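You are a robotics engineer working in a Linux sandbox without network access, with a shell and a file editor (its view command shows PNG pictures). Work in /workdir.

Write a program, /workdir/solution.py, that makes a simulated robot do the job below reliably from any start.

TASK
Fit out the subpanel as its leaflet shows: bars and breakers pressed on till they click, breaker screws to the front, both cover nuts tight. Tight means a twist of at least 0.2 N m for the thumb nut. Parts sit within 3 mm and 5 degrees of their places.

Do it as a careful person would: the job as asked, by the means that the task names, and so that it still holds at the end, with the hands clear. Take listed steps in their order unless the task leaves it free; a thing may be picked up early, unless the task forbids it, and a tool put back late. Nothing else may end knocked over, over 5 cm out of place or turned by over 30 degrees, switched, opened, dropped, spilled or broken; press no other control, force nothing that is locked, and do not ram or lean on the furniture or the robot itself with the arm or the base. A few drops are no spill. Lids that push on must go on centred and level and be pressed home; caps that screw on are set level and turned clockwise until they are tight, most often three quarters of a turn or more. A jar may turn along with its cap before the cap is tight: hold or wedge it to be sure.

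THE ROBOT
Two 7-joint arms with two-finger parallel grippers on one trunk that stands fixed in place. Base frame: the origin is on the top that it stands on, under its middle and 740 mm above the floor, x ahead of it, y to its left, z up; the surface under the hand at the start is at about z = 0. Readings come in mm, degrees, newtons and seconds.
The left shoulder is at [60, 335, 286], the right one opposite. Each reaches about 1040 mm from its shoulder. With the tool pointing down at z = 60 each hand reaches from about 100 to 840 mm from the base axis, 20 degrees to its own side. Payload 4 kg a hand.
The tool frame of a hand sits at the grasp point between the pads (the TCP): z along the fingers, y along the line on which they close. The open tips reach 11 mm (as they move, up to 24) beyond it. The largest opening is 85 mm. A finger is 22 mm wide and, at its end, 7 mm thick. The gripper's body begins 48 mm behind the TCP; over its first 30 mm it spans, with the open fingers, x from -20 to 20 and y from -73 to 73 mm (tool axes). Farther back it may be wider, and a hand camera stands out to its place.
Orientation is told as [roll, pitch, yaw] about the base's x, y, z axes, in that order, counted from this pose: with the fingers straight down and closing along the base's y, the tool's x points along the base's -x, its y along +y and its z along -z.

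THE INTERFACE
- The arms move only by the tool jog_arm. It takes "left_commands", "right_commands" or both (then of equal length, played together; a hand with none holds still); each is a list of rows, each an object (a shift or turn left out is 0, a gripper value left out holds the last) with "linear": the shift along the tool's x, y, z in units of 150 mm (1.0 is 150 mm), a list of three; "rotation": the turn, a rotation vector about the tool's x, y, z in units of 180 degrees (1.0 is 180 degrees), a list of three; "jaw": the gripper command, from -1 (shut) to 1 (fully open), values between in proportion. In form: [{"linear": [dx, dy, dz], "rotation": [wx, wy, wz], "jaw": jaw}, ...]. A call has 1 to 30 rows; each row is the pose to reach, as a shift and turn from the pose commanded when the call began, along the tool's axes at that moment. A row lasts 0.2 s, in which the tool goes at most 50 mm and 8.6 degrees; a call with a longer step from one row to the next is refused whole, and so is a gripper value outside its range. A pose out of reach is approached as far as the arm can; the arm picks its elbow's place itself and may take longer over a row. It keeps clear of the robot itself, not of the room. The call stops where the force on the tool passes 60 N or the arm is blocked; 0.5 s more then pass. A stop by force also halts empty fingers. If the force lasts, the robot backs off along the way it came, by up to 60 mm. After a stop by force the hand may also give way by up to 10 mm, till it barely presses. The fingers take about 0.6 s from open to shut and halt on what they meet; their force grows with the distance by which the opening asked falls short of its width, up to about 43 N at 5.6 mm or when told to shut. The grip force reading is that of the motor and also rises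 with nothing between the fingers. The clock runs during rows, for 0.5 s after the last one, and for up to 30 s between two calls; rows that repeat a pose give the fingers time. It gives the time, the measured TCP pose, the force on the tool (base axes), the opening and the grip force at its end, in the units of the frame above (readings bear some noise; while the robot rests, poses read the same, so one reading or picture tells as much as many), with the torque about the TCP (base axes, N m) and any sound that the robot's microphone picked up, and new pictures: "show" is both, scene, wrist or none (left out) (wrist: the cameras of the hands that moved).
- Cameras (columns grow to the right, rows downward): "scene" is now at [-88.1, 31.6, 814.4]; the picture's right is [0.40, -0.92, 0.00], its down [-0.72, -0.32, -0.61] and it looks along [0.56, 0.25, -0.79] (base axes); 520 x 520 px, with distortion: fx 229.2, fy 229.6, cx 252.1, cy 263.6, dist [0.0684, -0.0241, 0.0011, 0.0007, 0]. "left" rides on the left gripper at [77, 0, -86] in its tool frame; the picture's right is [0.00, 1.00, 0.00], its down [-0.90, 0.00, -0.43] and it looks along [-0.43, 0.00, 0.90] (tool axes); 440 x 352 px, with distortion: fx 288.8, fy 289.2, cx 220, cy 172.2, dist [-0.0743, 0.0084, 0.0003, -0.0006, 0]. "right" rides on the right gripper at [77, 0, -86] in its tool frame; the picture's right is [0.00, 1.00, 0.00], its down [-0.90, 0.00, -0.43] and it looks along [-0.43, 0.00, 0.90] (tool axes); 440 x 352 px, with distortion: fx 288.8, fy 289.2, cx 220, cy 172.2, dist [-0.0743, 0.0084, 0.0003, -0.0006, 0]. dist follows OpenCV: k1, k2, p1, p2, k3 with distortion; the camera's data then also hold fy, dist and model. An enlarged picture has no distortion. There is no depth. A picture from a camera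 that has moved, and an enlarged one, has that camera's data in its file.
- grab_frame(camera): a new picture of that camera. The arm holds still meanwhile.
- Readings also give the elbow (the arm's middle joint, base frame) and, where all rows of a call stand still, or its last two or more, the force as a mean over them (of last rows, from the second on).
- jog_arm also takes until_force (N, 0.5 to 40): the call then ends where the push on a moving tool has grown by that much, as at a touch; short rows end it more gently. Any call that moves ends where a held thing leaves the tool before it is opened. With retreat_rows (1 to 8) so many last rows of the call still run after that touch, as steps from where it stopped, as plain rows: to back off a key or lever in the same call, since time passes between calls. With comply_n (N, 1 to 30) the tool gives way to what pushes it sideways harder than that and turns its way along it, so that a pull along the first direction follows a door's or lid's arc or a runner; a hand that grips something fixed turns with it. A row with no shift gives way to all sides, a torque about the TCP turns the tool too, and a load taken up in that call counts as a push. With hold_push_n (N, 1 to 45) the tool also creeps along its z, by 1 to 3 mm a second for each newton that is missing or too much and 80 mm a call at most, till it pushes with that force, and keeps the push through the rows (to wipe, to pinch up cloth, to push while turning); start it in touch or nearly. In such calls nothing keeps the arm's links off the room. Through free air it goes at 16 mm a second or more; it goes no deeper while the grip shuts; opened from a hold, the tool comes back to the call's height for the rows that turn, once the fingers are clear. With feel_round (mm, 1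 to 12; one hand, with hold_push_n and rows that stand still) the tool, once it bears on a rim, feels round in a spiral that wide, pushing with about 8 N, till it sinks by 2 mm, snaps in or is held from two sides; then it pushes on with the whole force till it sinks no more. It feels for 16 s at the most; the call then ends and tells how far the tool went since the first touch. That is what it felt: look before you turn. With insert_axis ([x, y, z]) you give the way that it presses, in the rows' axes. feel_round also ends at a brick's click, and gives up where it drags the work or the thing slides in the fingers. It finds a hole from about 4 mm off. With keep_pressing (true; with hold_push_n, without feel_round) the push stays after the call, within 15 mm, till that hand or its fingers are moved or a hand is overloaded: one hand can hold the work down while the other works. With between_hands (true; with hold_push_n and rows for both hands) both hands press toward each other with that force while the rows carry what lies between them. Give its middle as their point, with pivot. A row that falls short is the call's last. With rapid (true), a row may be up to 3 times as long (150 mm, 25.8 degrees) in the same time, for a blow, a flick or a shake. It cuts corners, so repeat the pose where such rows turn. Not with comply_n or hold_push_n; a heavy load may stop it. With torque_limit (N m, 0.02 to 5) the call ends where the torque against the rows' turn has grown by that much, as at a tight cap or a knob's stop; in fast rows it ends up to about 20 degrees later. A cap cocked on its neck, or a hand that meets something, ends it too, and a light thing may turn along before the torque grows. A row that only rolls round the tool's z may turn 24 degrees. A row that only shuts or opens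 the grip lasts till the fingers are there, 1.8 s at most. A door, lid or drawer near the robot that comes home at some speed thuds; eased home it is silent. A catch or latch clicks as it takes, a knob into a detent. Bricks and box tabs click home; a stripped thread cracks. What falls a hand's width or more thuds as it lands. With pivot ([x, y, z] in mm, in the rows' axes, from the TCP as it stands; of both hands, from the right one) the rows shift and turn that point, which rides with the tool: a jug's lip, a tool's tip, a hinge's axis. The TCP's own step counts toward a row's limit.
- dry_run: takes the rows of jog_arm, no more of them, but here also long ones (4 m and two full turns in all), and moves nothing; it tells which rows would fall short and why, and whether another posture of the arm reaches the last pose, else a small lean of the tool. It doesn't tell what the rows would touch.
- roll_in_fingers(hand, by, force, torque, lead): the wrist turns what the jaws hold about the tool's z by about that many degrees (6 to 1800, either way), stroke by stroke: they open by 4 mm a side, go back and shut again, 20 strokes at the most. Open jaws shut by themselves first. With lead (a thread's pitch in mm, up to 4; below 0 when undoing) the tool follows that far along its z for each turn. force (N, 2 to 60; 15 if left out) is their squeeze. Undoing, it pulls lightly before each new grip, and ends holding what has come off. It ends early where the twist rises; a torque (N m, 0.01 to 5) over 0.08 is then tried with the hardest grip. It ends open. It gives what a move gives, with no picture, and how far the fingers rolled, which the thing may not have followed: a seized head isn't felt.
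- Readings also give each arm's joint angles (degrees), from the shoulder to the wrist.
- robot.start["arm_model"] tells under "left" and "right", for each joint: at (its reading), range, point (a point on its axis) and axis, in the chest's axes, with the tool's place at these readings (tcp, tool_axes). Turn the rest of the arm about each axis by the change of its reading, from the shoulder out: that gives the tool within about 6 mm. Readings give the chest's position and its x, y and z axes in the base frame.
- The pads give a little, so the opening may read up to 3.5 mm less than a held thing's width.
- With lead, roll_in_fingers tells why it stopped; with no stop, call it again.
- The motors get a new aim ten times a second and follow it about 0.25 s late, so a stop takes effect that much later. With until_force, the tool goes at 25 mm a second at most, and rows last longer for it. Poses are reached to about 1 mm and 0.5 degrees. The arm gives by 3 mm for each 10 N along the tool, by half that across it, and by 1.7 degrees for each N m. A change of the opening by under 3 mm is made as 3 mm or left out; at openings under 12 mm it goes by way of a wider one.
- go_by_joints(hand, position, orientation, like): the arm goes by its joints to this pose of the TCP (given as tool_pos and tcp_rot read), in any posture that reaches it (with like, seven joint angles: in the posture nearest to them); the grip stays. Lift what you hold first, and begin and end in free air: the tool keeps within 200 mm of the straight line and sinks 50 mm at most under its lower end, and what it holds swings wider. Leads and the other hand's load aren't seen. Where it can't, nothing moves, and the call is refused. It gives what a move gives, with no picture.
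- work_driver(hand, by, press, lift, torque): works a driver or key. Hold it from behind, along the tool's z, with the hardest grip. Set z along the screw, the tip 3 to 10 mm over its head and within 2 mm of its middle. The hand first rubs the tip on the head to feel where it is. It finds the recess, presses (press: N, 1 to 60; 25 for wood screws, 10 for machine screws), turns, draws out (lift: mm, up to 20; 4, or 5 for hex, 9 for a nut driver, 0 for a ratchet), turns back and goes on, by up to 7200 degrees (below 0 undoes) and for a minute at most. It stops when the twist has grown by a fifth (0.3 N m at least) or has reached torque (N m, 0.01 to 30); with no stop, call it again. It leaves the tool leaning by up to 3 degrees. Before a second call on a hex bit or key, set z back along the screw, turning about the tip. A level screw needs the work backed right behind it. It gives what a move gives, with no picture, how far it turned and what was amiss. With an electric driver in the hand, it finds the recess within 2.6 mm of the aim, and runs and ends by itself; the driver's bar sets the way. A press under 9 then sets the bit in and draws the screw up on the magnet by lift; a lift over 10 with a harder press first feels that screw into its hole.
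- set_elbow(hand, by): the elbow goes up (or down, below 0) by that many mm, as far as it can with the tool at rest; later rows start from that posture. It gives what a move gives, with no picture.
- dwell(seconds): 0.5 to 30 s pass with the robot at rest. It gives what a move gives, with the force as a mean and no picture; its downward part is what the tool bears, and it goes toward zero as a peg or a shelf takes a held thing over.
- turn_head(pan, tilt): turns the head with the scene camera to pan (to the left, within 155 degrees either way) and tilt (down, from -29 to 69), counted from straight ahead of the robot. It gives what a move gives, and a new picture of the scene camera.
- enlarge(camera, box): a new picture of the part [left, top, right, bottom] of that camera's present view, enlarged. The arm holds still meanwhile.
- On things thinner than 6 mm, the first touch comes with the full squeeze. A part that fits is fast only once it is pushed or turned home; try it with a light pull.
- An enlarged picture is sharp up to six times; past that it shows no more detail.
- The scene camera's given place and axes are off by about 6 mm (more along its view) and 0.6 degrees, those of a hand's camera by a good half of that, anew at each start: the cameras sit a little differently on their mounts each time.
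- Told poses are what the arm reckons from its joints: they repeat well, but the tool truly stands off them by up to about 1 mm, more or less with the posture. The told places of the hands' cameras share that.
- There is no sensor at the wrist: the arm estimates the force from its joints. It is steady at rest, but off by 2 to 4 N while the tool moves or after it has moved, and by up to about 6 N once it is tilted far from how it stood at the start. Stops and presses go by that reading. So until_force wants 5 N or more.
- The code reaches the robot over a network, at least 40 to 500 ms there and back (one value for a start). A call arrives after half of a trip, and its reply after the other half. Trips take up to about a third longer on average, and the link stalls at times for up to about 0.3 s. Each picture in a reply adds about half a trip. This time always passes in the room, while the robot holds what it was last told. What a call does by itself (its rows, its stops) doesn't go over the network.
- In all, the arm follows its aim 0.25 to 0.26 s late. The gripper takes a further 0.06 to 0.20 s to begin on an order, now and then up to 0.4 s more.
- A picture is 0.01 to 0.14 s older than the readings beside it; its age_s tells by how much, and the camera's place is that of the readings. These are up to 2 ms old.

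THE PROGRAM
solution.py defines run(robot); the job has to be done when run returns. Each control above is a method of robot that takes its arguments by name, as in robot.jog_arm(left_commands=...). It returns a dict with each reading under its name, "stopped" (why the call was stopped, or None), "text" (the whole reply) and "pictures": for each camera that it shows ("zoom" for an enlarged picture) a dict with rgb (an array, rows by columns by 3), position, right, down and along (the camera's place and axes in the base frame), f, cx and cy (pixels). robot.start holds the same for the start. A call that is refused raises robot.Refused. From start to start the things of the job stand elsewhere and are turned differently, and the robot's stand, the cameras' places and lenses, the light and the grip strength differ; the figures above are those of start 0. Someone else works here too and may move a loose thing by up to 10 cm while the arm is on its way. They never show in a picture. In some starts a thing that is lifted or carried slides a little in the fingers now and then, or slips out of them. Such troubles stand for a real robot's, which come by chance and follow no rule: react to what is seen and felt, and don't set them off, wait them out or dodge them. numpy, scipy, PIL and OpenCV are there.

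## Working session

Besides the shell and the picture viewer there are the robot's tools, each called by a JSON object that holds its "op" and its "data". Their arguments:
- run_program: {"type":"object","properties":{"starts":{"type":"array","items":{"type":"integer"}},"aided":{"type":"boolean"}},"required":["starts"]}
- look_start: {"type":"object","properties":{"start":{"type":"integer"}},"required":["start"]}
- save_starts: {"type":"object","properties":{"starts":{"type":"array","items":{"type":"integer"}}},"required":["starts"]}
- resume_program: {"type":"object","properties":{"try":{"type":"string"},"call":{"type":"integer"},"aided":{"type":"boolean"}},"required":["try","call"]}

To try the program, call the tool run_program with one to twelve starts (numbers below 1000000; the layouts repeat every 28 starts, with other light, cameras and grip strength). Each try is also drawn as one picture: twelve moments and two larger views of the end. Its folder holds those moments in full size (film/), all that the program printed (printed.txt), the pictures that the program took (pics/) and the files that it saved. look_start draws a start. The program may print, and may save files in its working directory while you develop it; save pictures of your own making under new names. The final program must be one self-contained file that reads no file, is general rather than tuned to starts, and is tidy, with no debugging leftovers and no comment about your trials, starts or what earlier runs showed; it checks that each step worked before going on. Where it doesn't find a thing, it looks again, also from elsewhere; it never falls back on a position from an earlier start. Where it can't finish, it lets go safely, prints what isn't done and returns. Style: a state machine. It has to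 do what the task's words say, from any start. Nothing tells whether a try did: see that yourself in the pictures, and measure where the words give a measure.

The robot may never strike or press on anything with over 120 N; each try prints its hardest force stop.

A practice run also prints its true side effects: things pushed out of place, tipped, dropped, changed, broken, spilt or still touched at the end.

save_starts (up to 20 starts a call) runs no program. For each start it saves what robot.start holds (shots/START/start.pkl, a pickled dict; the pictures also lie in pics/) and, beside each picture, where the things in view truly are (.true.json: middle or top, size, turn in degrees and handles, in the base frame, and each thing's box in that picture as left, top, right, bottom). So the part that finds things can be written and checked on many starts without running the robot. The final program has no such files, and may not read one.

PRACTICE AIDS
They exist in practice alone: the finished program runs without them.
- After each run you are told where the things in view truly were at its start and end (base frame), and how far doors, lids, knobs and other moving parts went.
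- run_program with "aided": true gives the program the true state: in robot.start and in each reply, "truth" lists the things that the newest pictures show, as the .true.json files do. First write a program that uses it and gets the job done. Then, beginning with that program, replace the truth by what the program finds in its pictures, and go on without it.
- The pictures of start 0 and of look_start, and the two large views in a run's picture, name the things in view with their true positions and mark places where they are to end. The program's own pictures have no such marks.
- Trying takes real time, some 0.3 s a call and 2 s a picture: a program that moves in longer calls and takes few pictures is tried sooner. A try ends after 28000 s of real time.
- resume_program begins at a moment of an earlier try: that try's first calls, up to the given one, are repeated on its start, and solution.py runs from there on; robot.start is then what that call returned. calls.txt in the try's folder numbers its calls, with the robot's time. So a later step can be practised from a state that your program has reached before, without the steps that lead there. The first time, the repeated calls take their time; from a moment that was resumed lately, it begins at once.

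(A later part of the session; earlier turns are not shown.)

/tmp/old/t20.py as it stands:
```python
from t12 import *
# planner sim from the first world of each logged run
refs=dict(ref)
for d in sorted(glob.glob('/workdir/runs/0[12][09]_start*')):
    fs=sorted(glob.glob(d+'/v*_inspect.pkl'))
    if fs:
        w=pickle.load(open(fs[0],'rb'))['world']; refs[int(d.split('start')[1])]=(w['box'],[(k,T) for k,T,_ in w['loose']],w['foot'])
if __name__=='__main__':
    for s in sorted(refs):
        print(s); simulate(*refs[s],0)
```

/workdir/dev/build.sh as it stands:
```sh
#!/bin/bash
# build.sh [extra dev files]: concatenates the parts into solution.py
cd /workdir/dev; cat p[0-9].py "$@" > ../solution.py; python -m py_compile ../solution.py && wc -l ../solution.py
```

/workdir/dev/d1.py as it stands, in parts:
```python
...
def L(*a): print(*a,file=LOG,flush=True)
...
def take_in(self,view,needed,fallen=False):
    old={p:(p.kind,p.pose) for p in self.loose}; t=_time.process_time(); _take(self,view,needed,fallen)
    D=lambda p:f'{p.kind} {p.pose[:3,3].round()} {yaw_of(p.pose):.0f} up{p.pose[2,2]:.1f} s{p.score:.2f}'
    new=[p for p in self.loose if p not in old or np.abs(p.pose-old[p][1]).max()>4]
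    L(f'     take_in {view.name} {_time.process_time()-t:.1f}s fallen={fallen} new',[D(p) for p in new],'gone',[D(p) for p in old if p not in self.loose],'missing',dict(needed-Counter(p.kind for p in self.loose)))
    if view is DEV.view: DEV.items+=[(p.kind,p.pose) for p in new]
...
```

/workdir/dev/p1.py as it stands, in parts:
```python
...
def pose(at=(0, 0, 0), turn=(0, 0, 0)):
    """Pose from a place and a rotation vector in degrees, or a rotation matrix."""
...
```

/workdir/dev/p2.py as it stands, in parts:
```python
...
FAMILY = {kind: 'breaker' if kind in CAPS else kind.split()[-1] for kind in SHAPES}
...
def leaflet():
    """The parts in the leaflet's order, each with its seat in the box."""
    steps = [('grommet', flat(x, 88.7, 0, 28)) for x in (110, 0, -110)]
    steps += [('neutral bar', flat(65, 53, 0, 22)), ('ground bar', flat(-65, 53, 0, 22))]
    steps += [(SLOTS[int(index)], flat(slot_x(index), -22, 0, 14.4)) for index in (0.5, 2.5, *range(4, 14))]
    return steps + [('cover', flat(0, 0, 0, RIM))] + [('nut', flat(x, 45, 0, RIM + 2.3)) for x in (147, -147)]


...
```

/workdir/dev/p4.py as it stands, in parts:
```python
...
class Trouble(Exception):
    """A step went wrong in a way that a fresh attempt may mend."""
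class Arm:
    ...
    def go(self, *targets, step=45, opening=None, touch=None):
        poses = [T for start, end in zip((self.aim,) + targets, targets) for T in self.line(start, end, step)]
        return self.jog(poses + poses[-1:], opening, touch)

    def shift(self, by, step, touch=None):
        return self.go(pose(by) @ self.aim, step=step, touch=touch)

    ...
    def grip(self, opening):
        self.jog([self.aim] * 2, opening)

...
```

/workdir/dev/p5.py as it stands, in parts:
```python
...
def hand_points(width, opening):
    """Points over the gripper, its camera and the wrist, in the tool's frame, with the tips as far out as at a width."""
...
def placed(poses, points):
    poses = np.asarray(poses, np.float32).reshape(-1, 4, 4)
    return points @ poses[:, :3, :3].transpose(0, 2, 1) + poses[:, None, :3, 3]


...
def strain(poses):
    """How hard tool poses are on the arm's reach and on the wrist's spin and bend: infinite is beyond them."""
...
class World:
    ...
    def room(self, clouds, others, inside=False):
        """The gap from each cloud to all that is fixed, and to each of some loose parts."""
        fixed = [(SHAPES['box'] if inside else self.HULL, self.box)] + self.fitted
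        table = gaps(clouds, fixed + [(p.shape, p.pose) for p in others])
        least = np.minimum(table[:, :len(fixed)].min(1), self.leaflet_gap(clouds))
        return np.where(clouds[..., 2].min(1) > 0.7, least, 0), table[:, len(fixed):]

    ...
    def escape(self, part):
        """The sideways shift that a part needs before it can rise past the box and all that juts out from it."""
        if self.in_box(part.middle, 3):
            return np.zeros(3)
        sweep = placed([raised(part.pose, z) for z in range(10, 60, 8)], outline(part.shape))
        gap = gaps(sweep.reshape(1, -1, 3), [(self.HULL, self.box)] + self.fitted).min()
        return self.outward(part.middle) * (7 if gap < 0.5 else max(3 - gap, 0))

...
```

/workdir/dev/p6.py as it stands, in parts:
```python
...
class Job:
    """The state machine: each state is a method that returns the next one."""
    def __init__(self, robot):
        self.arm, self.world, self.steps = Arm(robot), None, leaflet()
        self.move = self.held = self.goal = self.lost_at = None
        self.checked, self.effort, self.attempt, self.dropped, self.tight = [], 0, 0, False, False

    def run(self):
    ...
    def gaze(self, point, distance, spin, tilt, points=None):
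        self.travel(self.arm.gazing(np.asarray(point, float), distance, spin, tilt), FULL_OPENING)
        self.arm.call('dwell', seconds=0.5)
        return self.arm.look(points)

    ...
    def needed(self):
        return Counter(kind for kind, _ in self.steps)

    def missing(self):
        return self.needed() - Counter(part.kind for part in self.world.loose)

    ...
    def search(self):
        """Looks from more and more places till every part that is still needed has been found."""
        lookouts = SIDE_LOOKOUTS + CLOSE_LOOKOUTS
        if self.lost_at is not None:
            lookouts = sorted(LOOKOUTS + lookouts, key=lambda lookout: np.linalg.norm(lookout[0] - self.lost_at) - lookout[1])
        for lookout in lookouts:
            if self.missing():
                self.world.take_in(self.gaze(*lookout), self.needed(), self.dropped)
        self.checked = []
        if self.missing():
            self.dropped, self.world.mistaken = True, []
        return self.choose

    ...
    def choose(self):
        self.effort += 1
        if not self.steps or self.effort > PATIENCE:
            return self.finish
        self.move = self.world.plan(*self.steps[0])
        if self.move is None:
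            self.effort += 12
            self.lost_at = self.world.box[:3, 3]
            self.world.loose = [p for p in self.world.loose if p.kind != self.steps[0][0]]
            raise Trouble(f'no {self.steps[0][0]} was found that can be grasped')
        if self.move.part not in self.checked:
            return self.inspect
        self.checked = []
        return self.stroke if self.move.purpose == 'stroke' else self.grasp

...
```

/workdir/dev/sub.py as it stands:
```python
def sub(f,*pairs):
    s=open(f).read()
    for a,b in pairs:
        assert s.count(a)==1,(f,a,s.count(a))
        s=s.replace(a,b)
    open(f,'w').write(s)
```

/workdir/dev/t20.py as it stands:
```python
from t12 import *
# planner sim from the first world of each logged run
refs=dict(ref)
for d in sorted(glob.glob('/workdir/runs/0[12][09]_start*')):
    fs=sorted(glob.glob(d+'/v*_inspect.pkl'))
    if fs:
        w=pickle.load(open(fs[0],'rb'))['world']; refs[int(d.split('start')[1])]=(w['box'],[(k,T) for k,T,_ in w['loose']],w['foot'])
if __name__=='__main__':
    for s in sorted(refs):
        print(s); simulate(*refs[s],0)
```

```bash
cd /workdir/dev; python - <<'E'
from sub import sub
sub('p6.py',('''        """Looks from more and more places till every part that is still needed has been found."""
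''','''        """Looks from more and more places till the parts that are still needed have been found."""
'''),
('''            if self.missing():
                self.world.take_in(self.gaze(*lookout), self.needed(), self.dropped)
        self.checked = []
        if self.missing():
            self.dropped, self.world.mistaken = True, []
''','''            if self.missing() - self.unfound:
                self.world.take_in(self.gaze(*lookout), self.needed(), self.dropped)
        self.checked, self.unfound = [], self.missing()
        if self.unfound:
            self.dropped, self.world.mistaken = True, []
'''),
("        self.checked, self.effort, self.attempt, self.dropped, self.tight = [], 0, 0, False, False\n",
 "        self.checked, self.unfound = [], Counter()\n        self.effort, self.attempt, self.dropped, self.tight = 0, 0, False, False\n"),
("            self.lost_at = self.world.box[:3, 3]\n","            self.lost_at, self.unfound, self.dropped = self.world.box[:3, 3], Counter(), True\n"))
E
cat > d3.py <<'E'


# ================================================================ development: bars only, toppled again and again
_rng=np.random.default_rng(int(_time.time()*1000)%100000); _dropped=Counter(); _carry=Job.carry; _choose=Job.choose; _survey=Job.survey
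def carry(self):
    m,arm=self.move,self.arm; key=m.part.kind
    if FAMILY[key]=='bar' and _dropped[key]<3 and m.part.upright:
        _dropped[key]+=1; DEV.state='carry'; arm.shift((0,0,2),2)
        if self.world.escape(m.part).any(): arm.shift(self.world.escape(m.part),2)
        arm.shift((0,0,_rng.uniform(30,40)),15); a=0
        for a in _rng.permutation([-40,40]).tolist()+[0]:
            c=arm.aim[:3,3]; T=pose(c,a*m.part.pose[:3,0])@pose(-c)@arm.aim
            if self.world.room(placed(T,hand_points(m.width,m.width+12)),[p for p in self.world.loose])[0][0]>5 and np.isfinite(strain(T)): arm.go(T,step=10); break
        arm.grip(m.width+12); arm.grip(m.width+12); self.effort=0
        L(f'FORCED DROP {m.part.kind} tilt {a:.0f}'); print(f'[drop {m.part.kind} tilt {a:.0f} call {DEV.calls} view {DEV.n}]',end=' ')
        raise Trouble('forced')
    return _carry(self)
def choose(self):
    if self.steps[0][0]=='grommet' and len(self.steps)==20: self.steps=self.steps[3:]+self.steps[:3]
    return self.finish if self.steps[0][0]=='main' else _choose(self)
carry.__name__='carry'; Job.carry=carry; choose.__name__='choose'; Job.choose=choose
E
python -c "
exec(open('off.py').read()); print(len(leaflet()))"; ./build.sh d1.py; (timeout 280 python mock.py 0 1 0.2 0.1 > /tmp/a0 2>&1 & timeout 280 python mock.py 2 2 0.2 0.1 > /tmp/a1 2>&1; wait); tail -n 12 /tmp/a0 /tmp/a1 | cut -c1-200; ./build.sh d1.py d3.py
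```

```text
20
1821 ../solution.py
==> /tmp/a0 <==

==> /tmp/a1 <==
1842 ../solution.py
```

```bash
cd /workdir/dev; for n in 1 2; do wc -l /tmp/mock$n/log.txt; grep -c TROUBLE /tmp/mock$n/log.txt; grep "^[a-z]" /tmp/mock$n/log.txt | tail -2; grep "TROUBLE" /tmp/mock$n/log.txt | sort | uniq -c; done; tail -3 ../solution.py | cut -c1-150
```

```text
737 /tmp/mock1/log.txt
4
grasp [white #12] t=784 effort=9
carry [white #12] t=794 effort=9
      4   TROUBLE the held thing left the tool
745 /tmp/mock2/log.txt
3
grasp [blue #11] t=818 effort=11
carry [blue #11] t=828 effort=11
      3   TROUBLE the held thing left the tool
    if self.steps[0][0]=='grommet' and len(self.steps)==20: self.steps=self.steps[3:]+self.steps[:3]
    return self.finish if self.steps[0][0]=='main' else _choose(self)
carry.__name__='carry'; Job.carry=carry; choose.__name__='choose'; Job.choose=choose
```

```bash
cd /workdir; ls; wc -l dev/p*.py dev/d*.py solution.py; cat dev/build.sh; cat dev/d3.py
```

```text
__pycache__
bak
dev
pics
runs
shots
solution.py
start0
tmp
   253 dev/p1.py
   171 dev/p2.py
   268 dev/p3.py
   183 dev/p4.py
   455 dev/p5.py
   405 dev/p6.py
    86 dev/d1.py
    20 dev/d2.py
    21 dev/d3.py
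    15 dev/df2.py
    73 dev/dimfit.py
  1842 solution.py
  3792 total
#!/bin/bash
# build.sh [extra dev files]: concatenates the parts into solution.py
cd /workdir/dev; cat p[0-9].py "$@" > ../solution.py; python -m py_compile ../solution.py && wc -l ../solution.py


# ================================================================ development: bars only, toppled again and again
_rng=np.random.default_rng(int(_time.time()*1000)%100000); _dropped=Counter(); _carry=Job.carry; _choose=Job.choose; _survey=Job.survey
def carry(self):
    m,arm=self.move,self.arm; key=m.part.kind
    if FAMILY[key]=='bar' and _dropped[key]<3 and m.part.upright:
        _dropped[key]+=1; DEV.state='carry'; arm.shift((0,0,2),2)
        if self.world.escape(m.part).any(): arm.shift(self.world.escape(m.part),2)
        arm.shift((0,0,_rng.uniform(30,40)),15); a=0
        for a in _rng.permutation([-40,40]).tolist()+[0]:
            c=arm.aim[:3,3]; T=pose(c,a*m.part.pose[:3,0])@pose(-c)@arm.aim
            if self.world.room(placed(T,hand_points(m.width,m.width+12)),[p for p in self.world.loose])[0][0]>5 and np.isfinite(strain(T)): arm.go(T,step=10); break
        arm.grip(m.width+12); arm.grip(m.width+12); self.effort=0
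        L(f'FORCED DROP {m.part.kind} tilt {a:.0f}'); print(f'[drop {m.part.kind} tilt {a:.0f} call {DEV.calls} view {DEV.n}]',end=' ')
        raise Trouble('forced')
    return _carry(self)
def choose(self):
    if self.steps[0][0]=='grommet' and len(self.steps)==20: self.steps=self.steps[3:]+self.steps[:3]
    return self.finish if self.steps[0][0]=='main' else _choose(self)
carry.__name__='carry'; Job.carry=carry; choose.__name__='choose'; Job.choose=choose
```

```bash
cd /workdir/dev; cat p1.py p2.py
```

```text
from collections import Counter, namedtuple
from contextlib import suppress
from functools import lru_cache
from itertools import chain, compress, islice, product
from types import SimpleNamespace

import cv2
import numpy as np
from scipy.optimize import least_squares
from scipy.spatial.transform import Rotation


# ---------------------------------------------------------------- poses (4 x 4, mm)

def pose(at=(0, 0, 0), turn=(0, 0, 0)):
    """Pose from a place and a rotation vector in degrees, or a rotation matrix."""
    T = np.eye(4)
    turn = np.asarray(turn, float)
    T[:3, :3] = turn if turn.ndim == 2 else cv2.Rodrigues(np.radians(turn))[0]
    T[:3, 3] = at
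    return T


def flat(x, y, yaw, z=0.0):
    return pose((x, y, z), (0, 0, yaw))


def inv(T):
    return pose(-T[:3, :3].T @ T[:3, 3], T[:3, :3].T)


def apply(T, points):
    return np.asarray(points, float) @ T[:3, :3].T + T[:3, 3]


def turn_of(T):
    return np.degrees(Rotation.from_matrix(T[:3, :3]).as_rotvec())


def yaw_of(T):
    return np.degrees(np.arctan2(T[1, 0], T[0, 0]))


def unit(v):
    return v / (np.linalg.norm(v, axis=-1, keepdims=True) + 1e-12)


def wrap(angle, period=360.0):
    return (angle + period / 2) % period - period / 2


# ---------------------------------------------------------------- shapes

UNKNOWN = (np.nan,) * 3
TABLE = (120, 120, 125)
SIDE_LIGHT = (0.14, 0.04, 0)  # how much lighter a face looks for being turned toward the lamps


class Shape:
    """A rigid thing made of coloured blocks and upright cylinders, with points along their edges."""

    def __init__(self, shading=0.36, matt=1.0):
        """shading: how much darker its sides look; matt: how far its lightness can be trusted beside its hue."""
        self.shading, self.weights = shading, np.array([matt, 1, 1], np.float32)
        self.low, self.high = np.zeros((0, 3)), np.zeros((0, 3))
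        self.colour, self.round = np.zeros((0, 3)), np.zeros(0, bool)
        self.points, self.along = np.zeros((0, 3)), np.zeros((0, 3))

    def _solid(self, low, high, colour, is_round):
        self.low, self.high = np.vstack([self.low, low]), np.vstack([self.high, high])
        self.colour, self.round = np.vstack([self.colour, colour]), np.append(self.round, is_round)

    def _edge(self, points, along):
        self.points = np.vstack([self.points, points])
        self.along = np.vstack([self.along, np.broadcast_to(along, points.shape)])

    def block(self, xs, ys, zs, colour, step=2.5, edges='all'):
        """edges: 'all', 'top' or None, for those that are tracked."""
        span = np.array([sorted(xs), sorted(ys), sorted(zs)], float)
        self._solid(span[:, 0], span[:, 1], colour, False)
        for axis in {'all': (0, 1, 2), 'top': (0, 1), None: ()}[edges]:
            count = int(round((span[axis, 1] - span[axis, 0]) / step))
            a, b = [k for k in range(3) if k != axis]
            for i, j in ((0, 1), (1, 1), (0, 0), (1, 0))[:2 if edges == 'top' else 4]:
                points = np.zeros((count, 3))
                points[:, axis] = np.interp(np.arange(count) + 0.5, (0, max(count, 1)), span[axis])
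                points[:, a], points[:, b] = span[a, i], span[b, j]
                self._edge(points, np.eye(3)[axis])

    def label(self, xs, ys, z, colour, step=2.5):
        self.block(xs, ys, (z - 0.02, z), colour, step, 'top')

    def disc(self, x, y, radius, zs, colour, count=16):
        self._solid((x - radius, y - radius, zs[0]), (x + radius, y + radius, zs[1]), colour, True)
        a = np.arange(count) * 2 * np.pi / max(count, 1)
        self._edge(np.c_[x + radius * np.cos(a), y + radius * np.sin(a), 0 * a + zs[1]],
                   np.c_[-np.sin(a), np.cos(a), 0 * a])

    def corners(self, margin=0):
        return np.array(list(product(*zip(self.low.min(0) - margin, self.high.max(0) + margin))))

    def cast(self, origin, rays):
        """Distance, colour and surface normal where rays from one origin first meet the shape."""
        rays = np.where(np.abs(rays) < 1e-9, 1e-9, rays)
        a, b = (self.low - origin) / rays[:, None], (self.high - origin) / rays[:, None]
        enter, leave = np.minimum(a, b), np.maximum(a, b)
        if self.round.any():
            off = origin[:2] - (self.low + self.high)[self.round, :2] / 2
            radius = (self.high - self.low)[self.round, 0] / 2
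            square = (rays[:, :2] ** 2).sum(1)[:, None]
            mid = -(rays[:, :2] @ off.T) / square
            half = mid ** 2 - ((off ** 2).sum(1) - radius ** 2) / square
            half = np.where(half > 0, np.sqrt(np.abs(half)), -1.0)
            enter[:, self.round, :2] = (mid - half)[..., None]
            leave[:, self.round, :2] = (mid + half)[..., None]
        near = enter.max(2)
        near[(near > leave.min(2)) | (near < 0)] = np.inf
        rows, first = np.arange(len(rays)), near.argmin(1)
        normal = -np.eye(3)[enter[rows, first].argmax(1)] * np.sign(rays)
        return near[rows, first], self.colour[first], normal


def cast(things, origin, rays):
    """Distance and expected colour along rays into a scene of (shape, pose) pairs on the table."""
    distance = np.where(rays[:, 2] < -1e-3, -origin[2] / np.minimum(rays[:, 2], -1e-3), 1e4)
    colour = np.tile(np.array(TABLE, float), (len(rays), 1))
    for shape, T in things:
        start, local = apply(inv(T), origin), rays @ T[:3, :3]
        a, b = ((corner - start) / (local + 1e-12) for corner in (shape.low.min(0), shape.high.max(0)))
        near = np.flatnonzero(np.minimum(a, b).max(1) <= np.maximum(a, b).min(1) + 1e-6)
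        if len(near):
            d, c, n = shape.cast(start, local[near])
            hit = d < distance[near]
            distance[near[hit]] = d[hit]
            n = n[hit] @ T[:3, :3].T
            colour[near[hit]] = c[hit] * (1 - shape.shading * np.clip(1 - n[:, 2], 0, 1) + n @ SIDE_LIGHT)[:, None]
    return distance, colour * daylight(things, origin + rays * distance[:, None])[:, None]


def daylight(things, points):
    """The share of the light that reaches points beside the things that stand on the table."""
    share = np.ones(len(points))
    for shape, T in things:
        if T[2, 3] < 3 and T[2, 2] > 0.99:
            local, low, high = apply(inv(T), points), shape.low.min(0), shape.high.max(0)
            gap = np.linalg.norm((local - local.clip(low, high))[:, :2], axis=1)
            height, half = np.maximum(high[2] - local[:, 2], 1e-6), (high - low)[:2].mean() / 2
            share *= 1 - 0.27 * (gap > 0.01) * (1 - gap / np.hypot(gap, height)) * half / np.hypot(gap + 8, half)
    return share


# ---------------------------------------------------------------- pictures

class View:
    """A picture without distortion, and the pose of the camera that took it."""

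    def __init__(self, picture, mount, hand, grey=None):
        self.hand = hand
        self.focal, self.centre = picture['f'], np.array([picture['cx'], picture['cy']]) - 0.5
        rgb = picture['rgb']
        if picture.get('dist') is not None:
            K = np.array([[self.focal, 0, self.centre[0]], [0, picture['fy'], self.centre[1]], [0, 0, 1]])
            square = K.copy()
            square[1, 1] = self.focal
            rgb = cv2.undistort(rgb, K, np.asarray(picture['dist'], float), None, square)
        self.rgb = rgb.astype(np.float32)
        self.size = np.array(rgb.shape[1::-1])
        u, _, vt = np.linalg.svd(np.array([picture['right'], picture['down'], picture['along']]).T)
        self.told = pose(picture['position'], u @ vt)
        self.set_mount(mount)
        self.grey = np.median(self.rgb[:rgb.shape[0] * 2 // 3:4, ::4].reshape(-1, 3), 0) if grey is None else grey

    def set_mount(self, mount):
        self.pose = self.told @ mount
        self.origin = self.pose[:3, 3]

    def project(self, points):
        local = (np.asarray(points, float) - self.origin) @ self.pose[:3, :3]
        return self.centre + self.focal * local[..., :2] / np.maximum(local[..., 2:], 1e-3)

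    def rays(self, pixels):
        xy = (np.asarray(pixels, float) - self.centre) / self.focal
        return unit(np.concatenate([xy, np.ones_like(xy[..., :1])], -1) @ self.pose[:3, :3].T)

    def on_level(self, pixels, z):
        rays = self.rays(pixels)
        return self.origin + rays * (z - self.origin[2]) / rays[..., 2:]

    def shows(self, pixels, margin=2):
        return ((pixels > margin) & (pixels < self.size - 1 - margin)).all(-1)

    def sample(self, pixels):
        grid = pixels.reshape(len(pixels), -1, 2).astype(np.float32)
        colours = cv2.remap(self.rgb, grid, None, cv2.INTER_LINEAR, borderMode=cv2.BORDER_REPLICATE)
        return colours.reshape(pixels.shape[:-1] + (3,))

    def laid_flat(self, grid, cell):
        """The picture's features at a grid of points, blank where the hand hides them."""
        pixels = self.project(grid)
        blur = 0.4 * cell * self.focal / max(self.origin[2] - grid[0, 0, 2], 50)
        image = features(cv2.GaussianBlur(self.rgb, (0, 0), blur), self.grey)
        for shape, T in self.hand:
            for low, high in zip(shape.low, shape.high):
                outline = self.project(apply(T, list(product(*zip(low, high))))).clip(-3000, 3000)
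                cv2.fillConvexPoly(image, cv2.convexHull(outline.astype(np.int32)), (0, 0, 0))
        return cv2.remap(image, pixels.astype(np.float32), None, cv2.INTER_LINEAR)


class Edges:
    """The edge points of a shape that a view should show, each with the step in colour expected across it."""

    def __init__(self, view, shape, T, others):
        points = apply(T, shape.points)
        pixels = view.project(points)
        index = np.flatnonzero(view.shows(pixels, 4))
        points, pixels = points[index], pixels[index]
        along = view.project(points + 0.1 * shape.along[index] @ T[:3, :3].T) - pixels
        across = unit(along)[:, ::-1] * (1, -1)
        distance = np.linalg.norm(points - view.origin, axis=1)
        scale = view.focal / np.maximum((points - view.origin) @ view.pose[:3, 2], 1.0)
        aside = across * np.maximum(0.6 * scale, 1.2)[:, None]
        d, c = cast([(shape, T)] + others, view.origin, view.rays(np.vstack([pixels, pixels - aside, pixels + aside])))
        d, (_, before, after) = d[:len(index)], c.reshape(3, -1, 3)
        step = np.nan_to_num(after - before)
        step -= (1 - shape.weights[0]) * step.mean(1, keepdims=True)
        keep = (d > distance - 0.5) & (np.linalg.norm(step, axis=1) > 14)
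        keep &= np.linalg.norm(along, axis=1) > 0.025 * scale
        self.view, self.index = view, index[keep]
        self.points = shape.points[self.index]
        self.across, self.scale, self.step = across[keep], scale[keep], unit(step[keep])

    def find(self, T, reach):
        """Looks for each edge within reach (mm) of where the pose puts it."""
        pixels = self.view.project(apply(T, self.points))
        half = int(np.clip(reach * np.median(self.scale), 2, 40)) + 2
        offsets = np.arange(-half, half + 1)
        line = pixels[:, None] + offsets[:, None] * self.across[:, None]
        along = (self.across[:, ::-1] * (1, -1) * np.clip(0.3 * self.scale, 0.5, 1.5)[:, None])[:, None]
        profile = sum(self.view.sample(line + k * along) for k in (-2, -1, 0, 1, 2)) / 5
        profile = (profile * self.step[:, None]).sum(2)
        slope = cv2.GaussianBlur(np.gradient(profile, axis=1), (5, 1), 0.9)
        peak = (slope[:, 1:-1] >= slope[:, :-2]) & (slope[:, 1:-1] > slope[:, 2:]) & self.view.shows(line[:, 1:-1], 1)
        near = np.exp(-0.5 * (offsets[1:-1] / half) ** 2 * 2.5)
        rows, best = np.arange(len(pixels)), (np.sqrt(np.abs(slope[:, 1:-1])) * (slope[:, 1:-1] > 0) * peak * near).argmax(1) + 1
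        a, b, c = slope[rows, best - 1], slope[rows, best], slope[rows, best + 1]
        shift = offsets[best] + np.clip(0.5 * (a - c) / np.minimum(a - 2 * b + c, -1e-6), -1, 1)
        self.found = pixels + shift[:, None] * self.across
        self.weight = np.clip((b - 1.5) / 8, 0, 1) * peak[rows, best - 1]

    def misses(self, T, points=None):
        """How far (mm) each edge was found from where the pose puts it."""
        pixels = self.view.project(apply(T, self.points if points is None else points))
        return ((pixels - self.found) * self.across).sum(1) / self.scale


# ---------------------------------------------------------------- the kit
# Frames of the box and of the parts in it: x toward slot 1, y to the front, z up from the foot.

BLACK, WHITE, BRASS, RAIL = (81, 82, 87), (215, 215, 218), (176, 152, 92), (88, 88, 88)
CAPS = {'main': (101, 101, 102), 'red': (190, 90, 93), 'yellow': (203, 186, 92), 'white': (205, 205, 208),
        'blue': (78, 117, 182), 'blank': (168, 173, 186)}
SLOTS = ['main', 'main', 'red', 'red', 'yellow', 'yellow', 'white', 'blue', 'white',
         'yellow', 'blue', 'blue', 'yellow', 'blank']
UPRIGHT = (0, 0, 1)
PITCH = 19.05
RIM = 56.0


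def slot_x(index):
    return (6.5 - index) * PITCH


def box_shape():
    s, wall = Shape(0.5), (170, 182, 195)
    s.block((-165, 165), (-90, 90), (0, 4.4), (140, 150, 162), edges=None)
    s.block((-165, 165), (-90, -87.4), (0, RIM), wall, 6)
    s.block((-165, 165), (87.4, 90), (0, 28), wall, 6, 'top')
    for xs in ((-165, -123.2), (-96.8, -13.2), (13.2, 96.8), (123.2, 165)):
        s.block(xs, (87.4, 90), (28, RIM), wall, 3)
    for side in (-1, 1):
        s.block((side * 165, side * 162.4), (-90, 90), (0, RIM), wall, 6)
        s.disc(side * 147, 45, 4.5, (0, RIM), (190, 198, 210), 0)
        s.disc(side * 147, 45, 2.0, (0, 69.4), (235, 238, 245), 10)
        s.label((side * 36.9, side * 93.1), (45.9, 60.1), 4.45, WHITE, 3)
        for x in (23, 107):
            s.disc(side * x, 53, 7.0, (0, 22), (105, 107, 108), 16)
            s.disc(side * x, 53, 1.75, (0, 31), (125, 127, 128), 0)
    s.block((-137.9, 137.9), (-64.4, 20.5), (0, 14.4), RAIL, edges=None)
    s.block((-137.9, 137.9), (16.25, 20.5), (0, 21.7), RAIL, edges=None)
    s.block((-137.9, 137.9), (-64.4, -60.25), (0, 21.7), RAIL, edges=None)
    s.label((-133.6, 133.6), (-30.15, 0.15), 14.5, WHITE, 4)
    s.label((-134.2, 134.2), (-54.1, -32), 14.5, (215, 145, 100), 4)
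    for index, name in enumerate(SLOTS):
        x = slot_x(index)
        if name != 'white':
            s.label((x - 8.45, x + 8.45), (-15.7, -1.2), 14.55, (62, 64, 72) if name == 'main' else CAPS[name], 4)
        s.block((x - 0.85, x + 0.85), (-51.7, -34.3), (14.5, 24), (215, 145, 100), edges=None)
    return s


def breaker_shape(name, poles):
    s, extra = Shape(), PITCH / 2 * (poles - 1)
    s.block((-9.1 - extra, 9.1 + extra), (-37.45, 37.45), (0, 40.1), BLACK)
    s.block((-9.1 - extra, 9.1 + extra), (-21.95, 21.95), (40.1, 58), CAPS[name], 2)
    s.label((-7.85 - extra, 7.85 + extra), (6.4, 19.6), 58.05, WHITE, 2)
    for x in set() if name == 'blank' else {-extra, extra}:
        s.label((x - 5, x + 5), (-19.05, 1), 58.05, BLACK, 2)
        s.block((x - 3.7, x + 3.7), (-8.8, -2.2), (58, 66.6), BLACK, 2)
        s.disc(x, 30.1, 4.1, (40.1, 40.6), BRASS, 12)
    if poles == 2:
        s.block((-extra, extra), (-8, -3), (62, 66), BLACK, edges=None)
    return s


def grommet_shape():
    s, rubber = Shape(0.55), (82, 82, 89)
    s.block((-12.5, 12.5), (-2.05, 2.05), (0, 27), rubber, 1.3)
    s.block((-15.5, 15.5), (-2.05, 2.05), (0, 0.1), (45, 45, 48), edges=None)
    for side in (-1, 1):
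        s.block((-15.95, 15.95), (side * 2.05, side * 6.45), (0, 27), rubber, 1.3)
    return s


def bar_shape(base, metal, matt):
    s = Shape(0.3, matt)
    s.block((-55.1, 55.1), (-7.6, 7.6), (0, 13.1), base, 2)
    s.block((-47.9, 47.9), (-7.5, 7.5), (13, 13.15), np.multiply(base, 0.8), edges=None)
    s.block((-47.9, 47.9), (-4.4, 4.4), (13.1, 22.1), metal, 1.5, 'top')
    for k in range(8):
        s.disc((k - 3.5) * 12, 0, 3.3, (22.1, 22.5), (180, 180, 188), 10)
    return s


def nut_shape():
    s = Shape(0.04, 0.15)
    s.disc(0, 0, 6, (0, 0.01), BRASS, 20)
    s.disc(0, 0, 6, (0, 5), BRASS, 0)
    s.disc(0, 0, 12.6, (4.6, 4.9), BRASS, 40)
    s.disc(0, 0, 12.1, (4.6, 16), BRASS, 40)
    s.disc(0, 0, 3.0, (0, 16.05), (40, 30, 15), 20)
    return s


def cover_shape():
    s, paint = Shape(), (170, 180, 192)
    s.block((-166, 166), (1.8, 91), (0, 2.3), paint, 4, 'top')
    s.block((-166, 166), (-91, -45.8), (0, 2.3), paint, 4, 'top')
    for side in (-1, 1):
        s.block((side * 166, side * 135.4), (-45.8, 1.8), (0, 2.3), paint, 4, 'top')
        s.disc(side * 147, 45, 3.9, (0, 2.35), (90, 90, 95), 12)
    s.label((-132.6, 132.6), (-84.1, -51.7), 2.35, WHITE, 4)
    s.label((30.2, 113.9), (42.4, 68.2), 2.35, (220, 180, 50), 3)
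    s.disc(0, 28, 7, (0, 14), RAIL, 0)
    s.disc(0, 28, 10.75, (14, 23.5), RAIL, 24)
    return s


SHAPES = {
    'box': box_shape(), 'grommet': grommet_shape(), 'nut': nut_shape(), 'cover': cover_shape(),
    'neutral bar': bar_shape((190, 190, 193), (155, 157, 168), 1.0), 'ground bar': bar_shape((80, 128, 92), BRASS, 0.4),
    **{name: breaker_shape(name, 2 if name in ('main', 'red') else 1) for name in CAPS}}
PERIOD = {'grommet': 180, 'neutral bar': 180, 'ground bar': 180, 'nut': 1}
FAMILY = {kind: 'breaker' if kind in CAPS else kind.split()[-1] for kind in SHAPES}
SIBLINGS = [('yellow', 'white', 'blue', 'blank'), ('main', 'red'), ('neutral bar', 'ground bar')]


def leaflet():
    """The parts in the leaflet's order, each with its seat in the box."""
    steps = [('grommet', flat(x, 88.7, 0, 28)) for x in (110, 0, -110)]
    steps += [('neutral bar', flat(65, 53, 0, 22)), ('ground bar', flat(-65, 53, 0, 22))]
    steps += [(SLOTS[int(index)], flat(slot_x(index), -22, 0, 14.4)) for index in (0.5, 2.5, *range(4, 14))]
    return steps + [('cover', flat(0, 0, 0, RIM))] + [('nut', flat(x, 45, 0, RIM + 2.3)) for x in (147, -147)]


@lru_cache(None)
def resting_poses(kind, fallen):
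    """The ways a part can lie on the table: upright, and on its sides if it may have fallen."""
    sides = {'breaker': [(0, 90, 0), (0, -90, 0), (90, 0, 0), (-90, 0, 0)], 'grommet': [(90, 0, 0), (0, -90, 0)],
             'bar': [(90, 0, 0), (109, 0, 0)], 'nut': [(35, 0, 0), (90, 0, 0)], 'cover': []}[FAMILY[kind]]
    turns = [pose(turn=turn) for turn in sides * fallen]
    spans = [apply(turn, SHAPES[kind].points) for turn in turns]
    return [np.eye(4)] + [pose((*-(span.min(0) + span.max(0))[:2] / 2, -span[:, 2].min())) @ turn
                          for turn, span in zip(turns, spans)]


def rest_near(kind, T):
    return max(resting_poses(kind, True), key=lambda rest: rest[2, :3] @ T[2, :3])


def up_in(T):
    """Which way is up in a part's own frame, coarsely."""
    return tuple(np.round(T[2, :3] * 4) / 4)


class Part:
    """A loose part, where and how well it was last seen, and the grasps on it that have failed."""

    def __init__(self, kind, T, score=1.0):
        self.kind, self.pose, self.score, self.failed = kind, T, score, []

    @property
    def shape(self):
        return SHAPES[self.kind]

    @property
    def claim(self):
        """Its standing against another part seen in the same place; any yellow patch looks much like a nut."""
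        return self.score * (0.7 if self.kind == 'nut' else 1)

    @property
    def upright(self):
        return up_in(self.pose) == UPRIGHT

    @property
    def grasps(self):
        return grasps(self.kind, up_in(self.pose))

    @property
    def middle(self):
        return apply(self.pose, self.shape.corners().mean(0))

    def core(self, size):
        """A cloud of points along its edges, shrunk toward its middle."""
        return (self.middle + size * (apply(self.pose, self.shape.points[::2]) - self.middle))[None]
```

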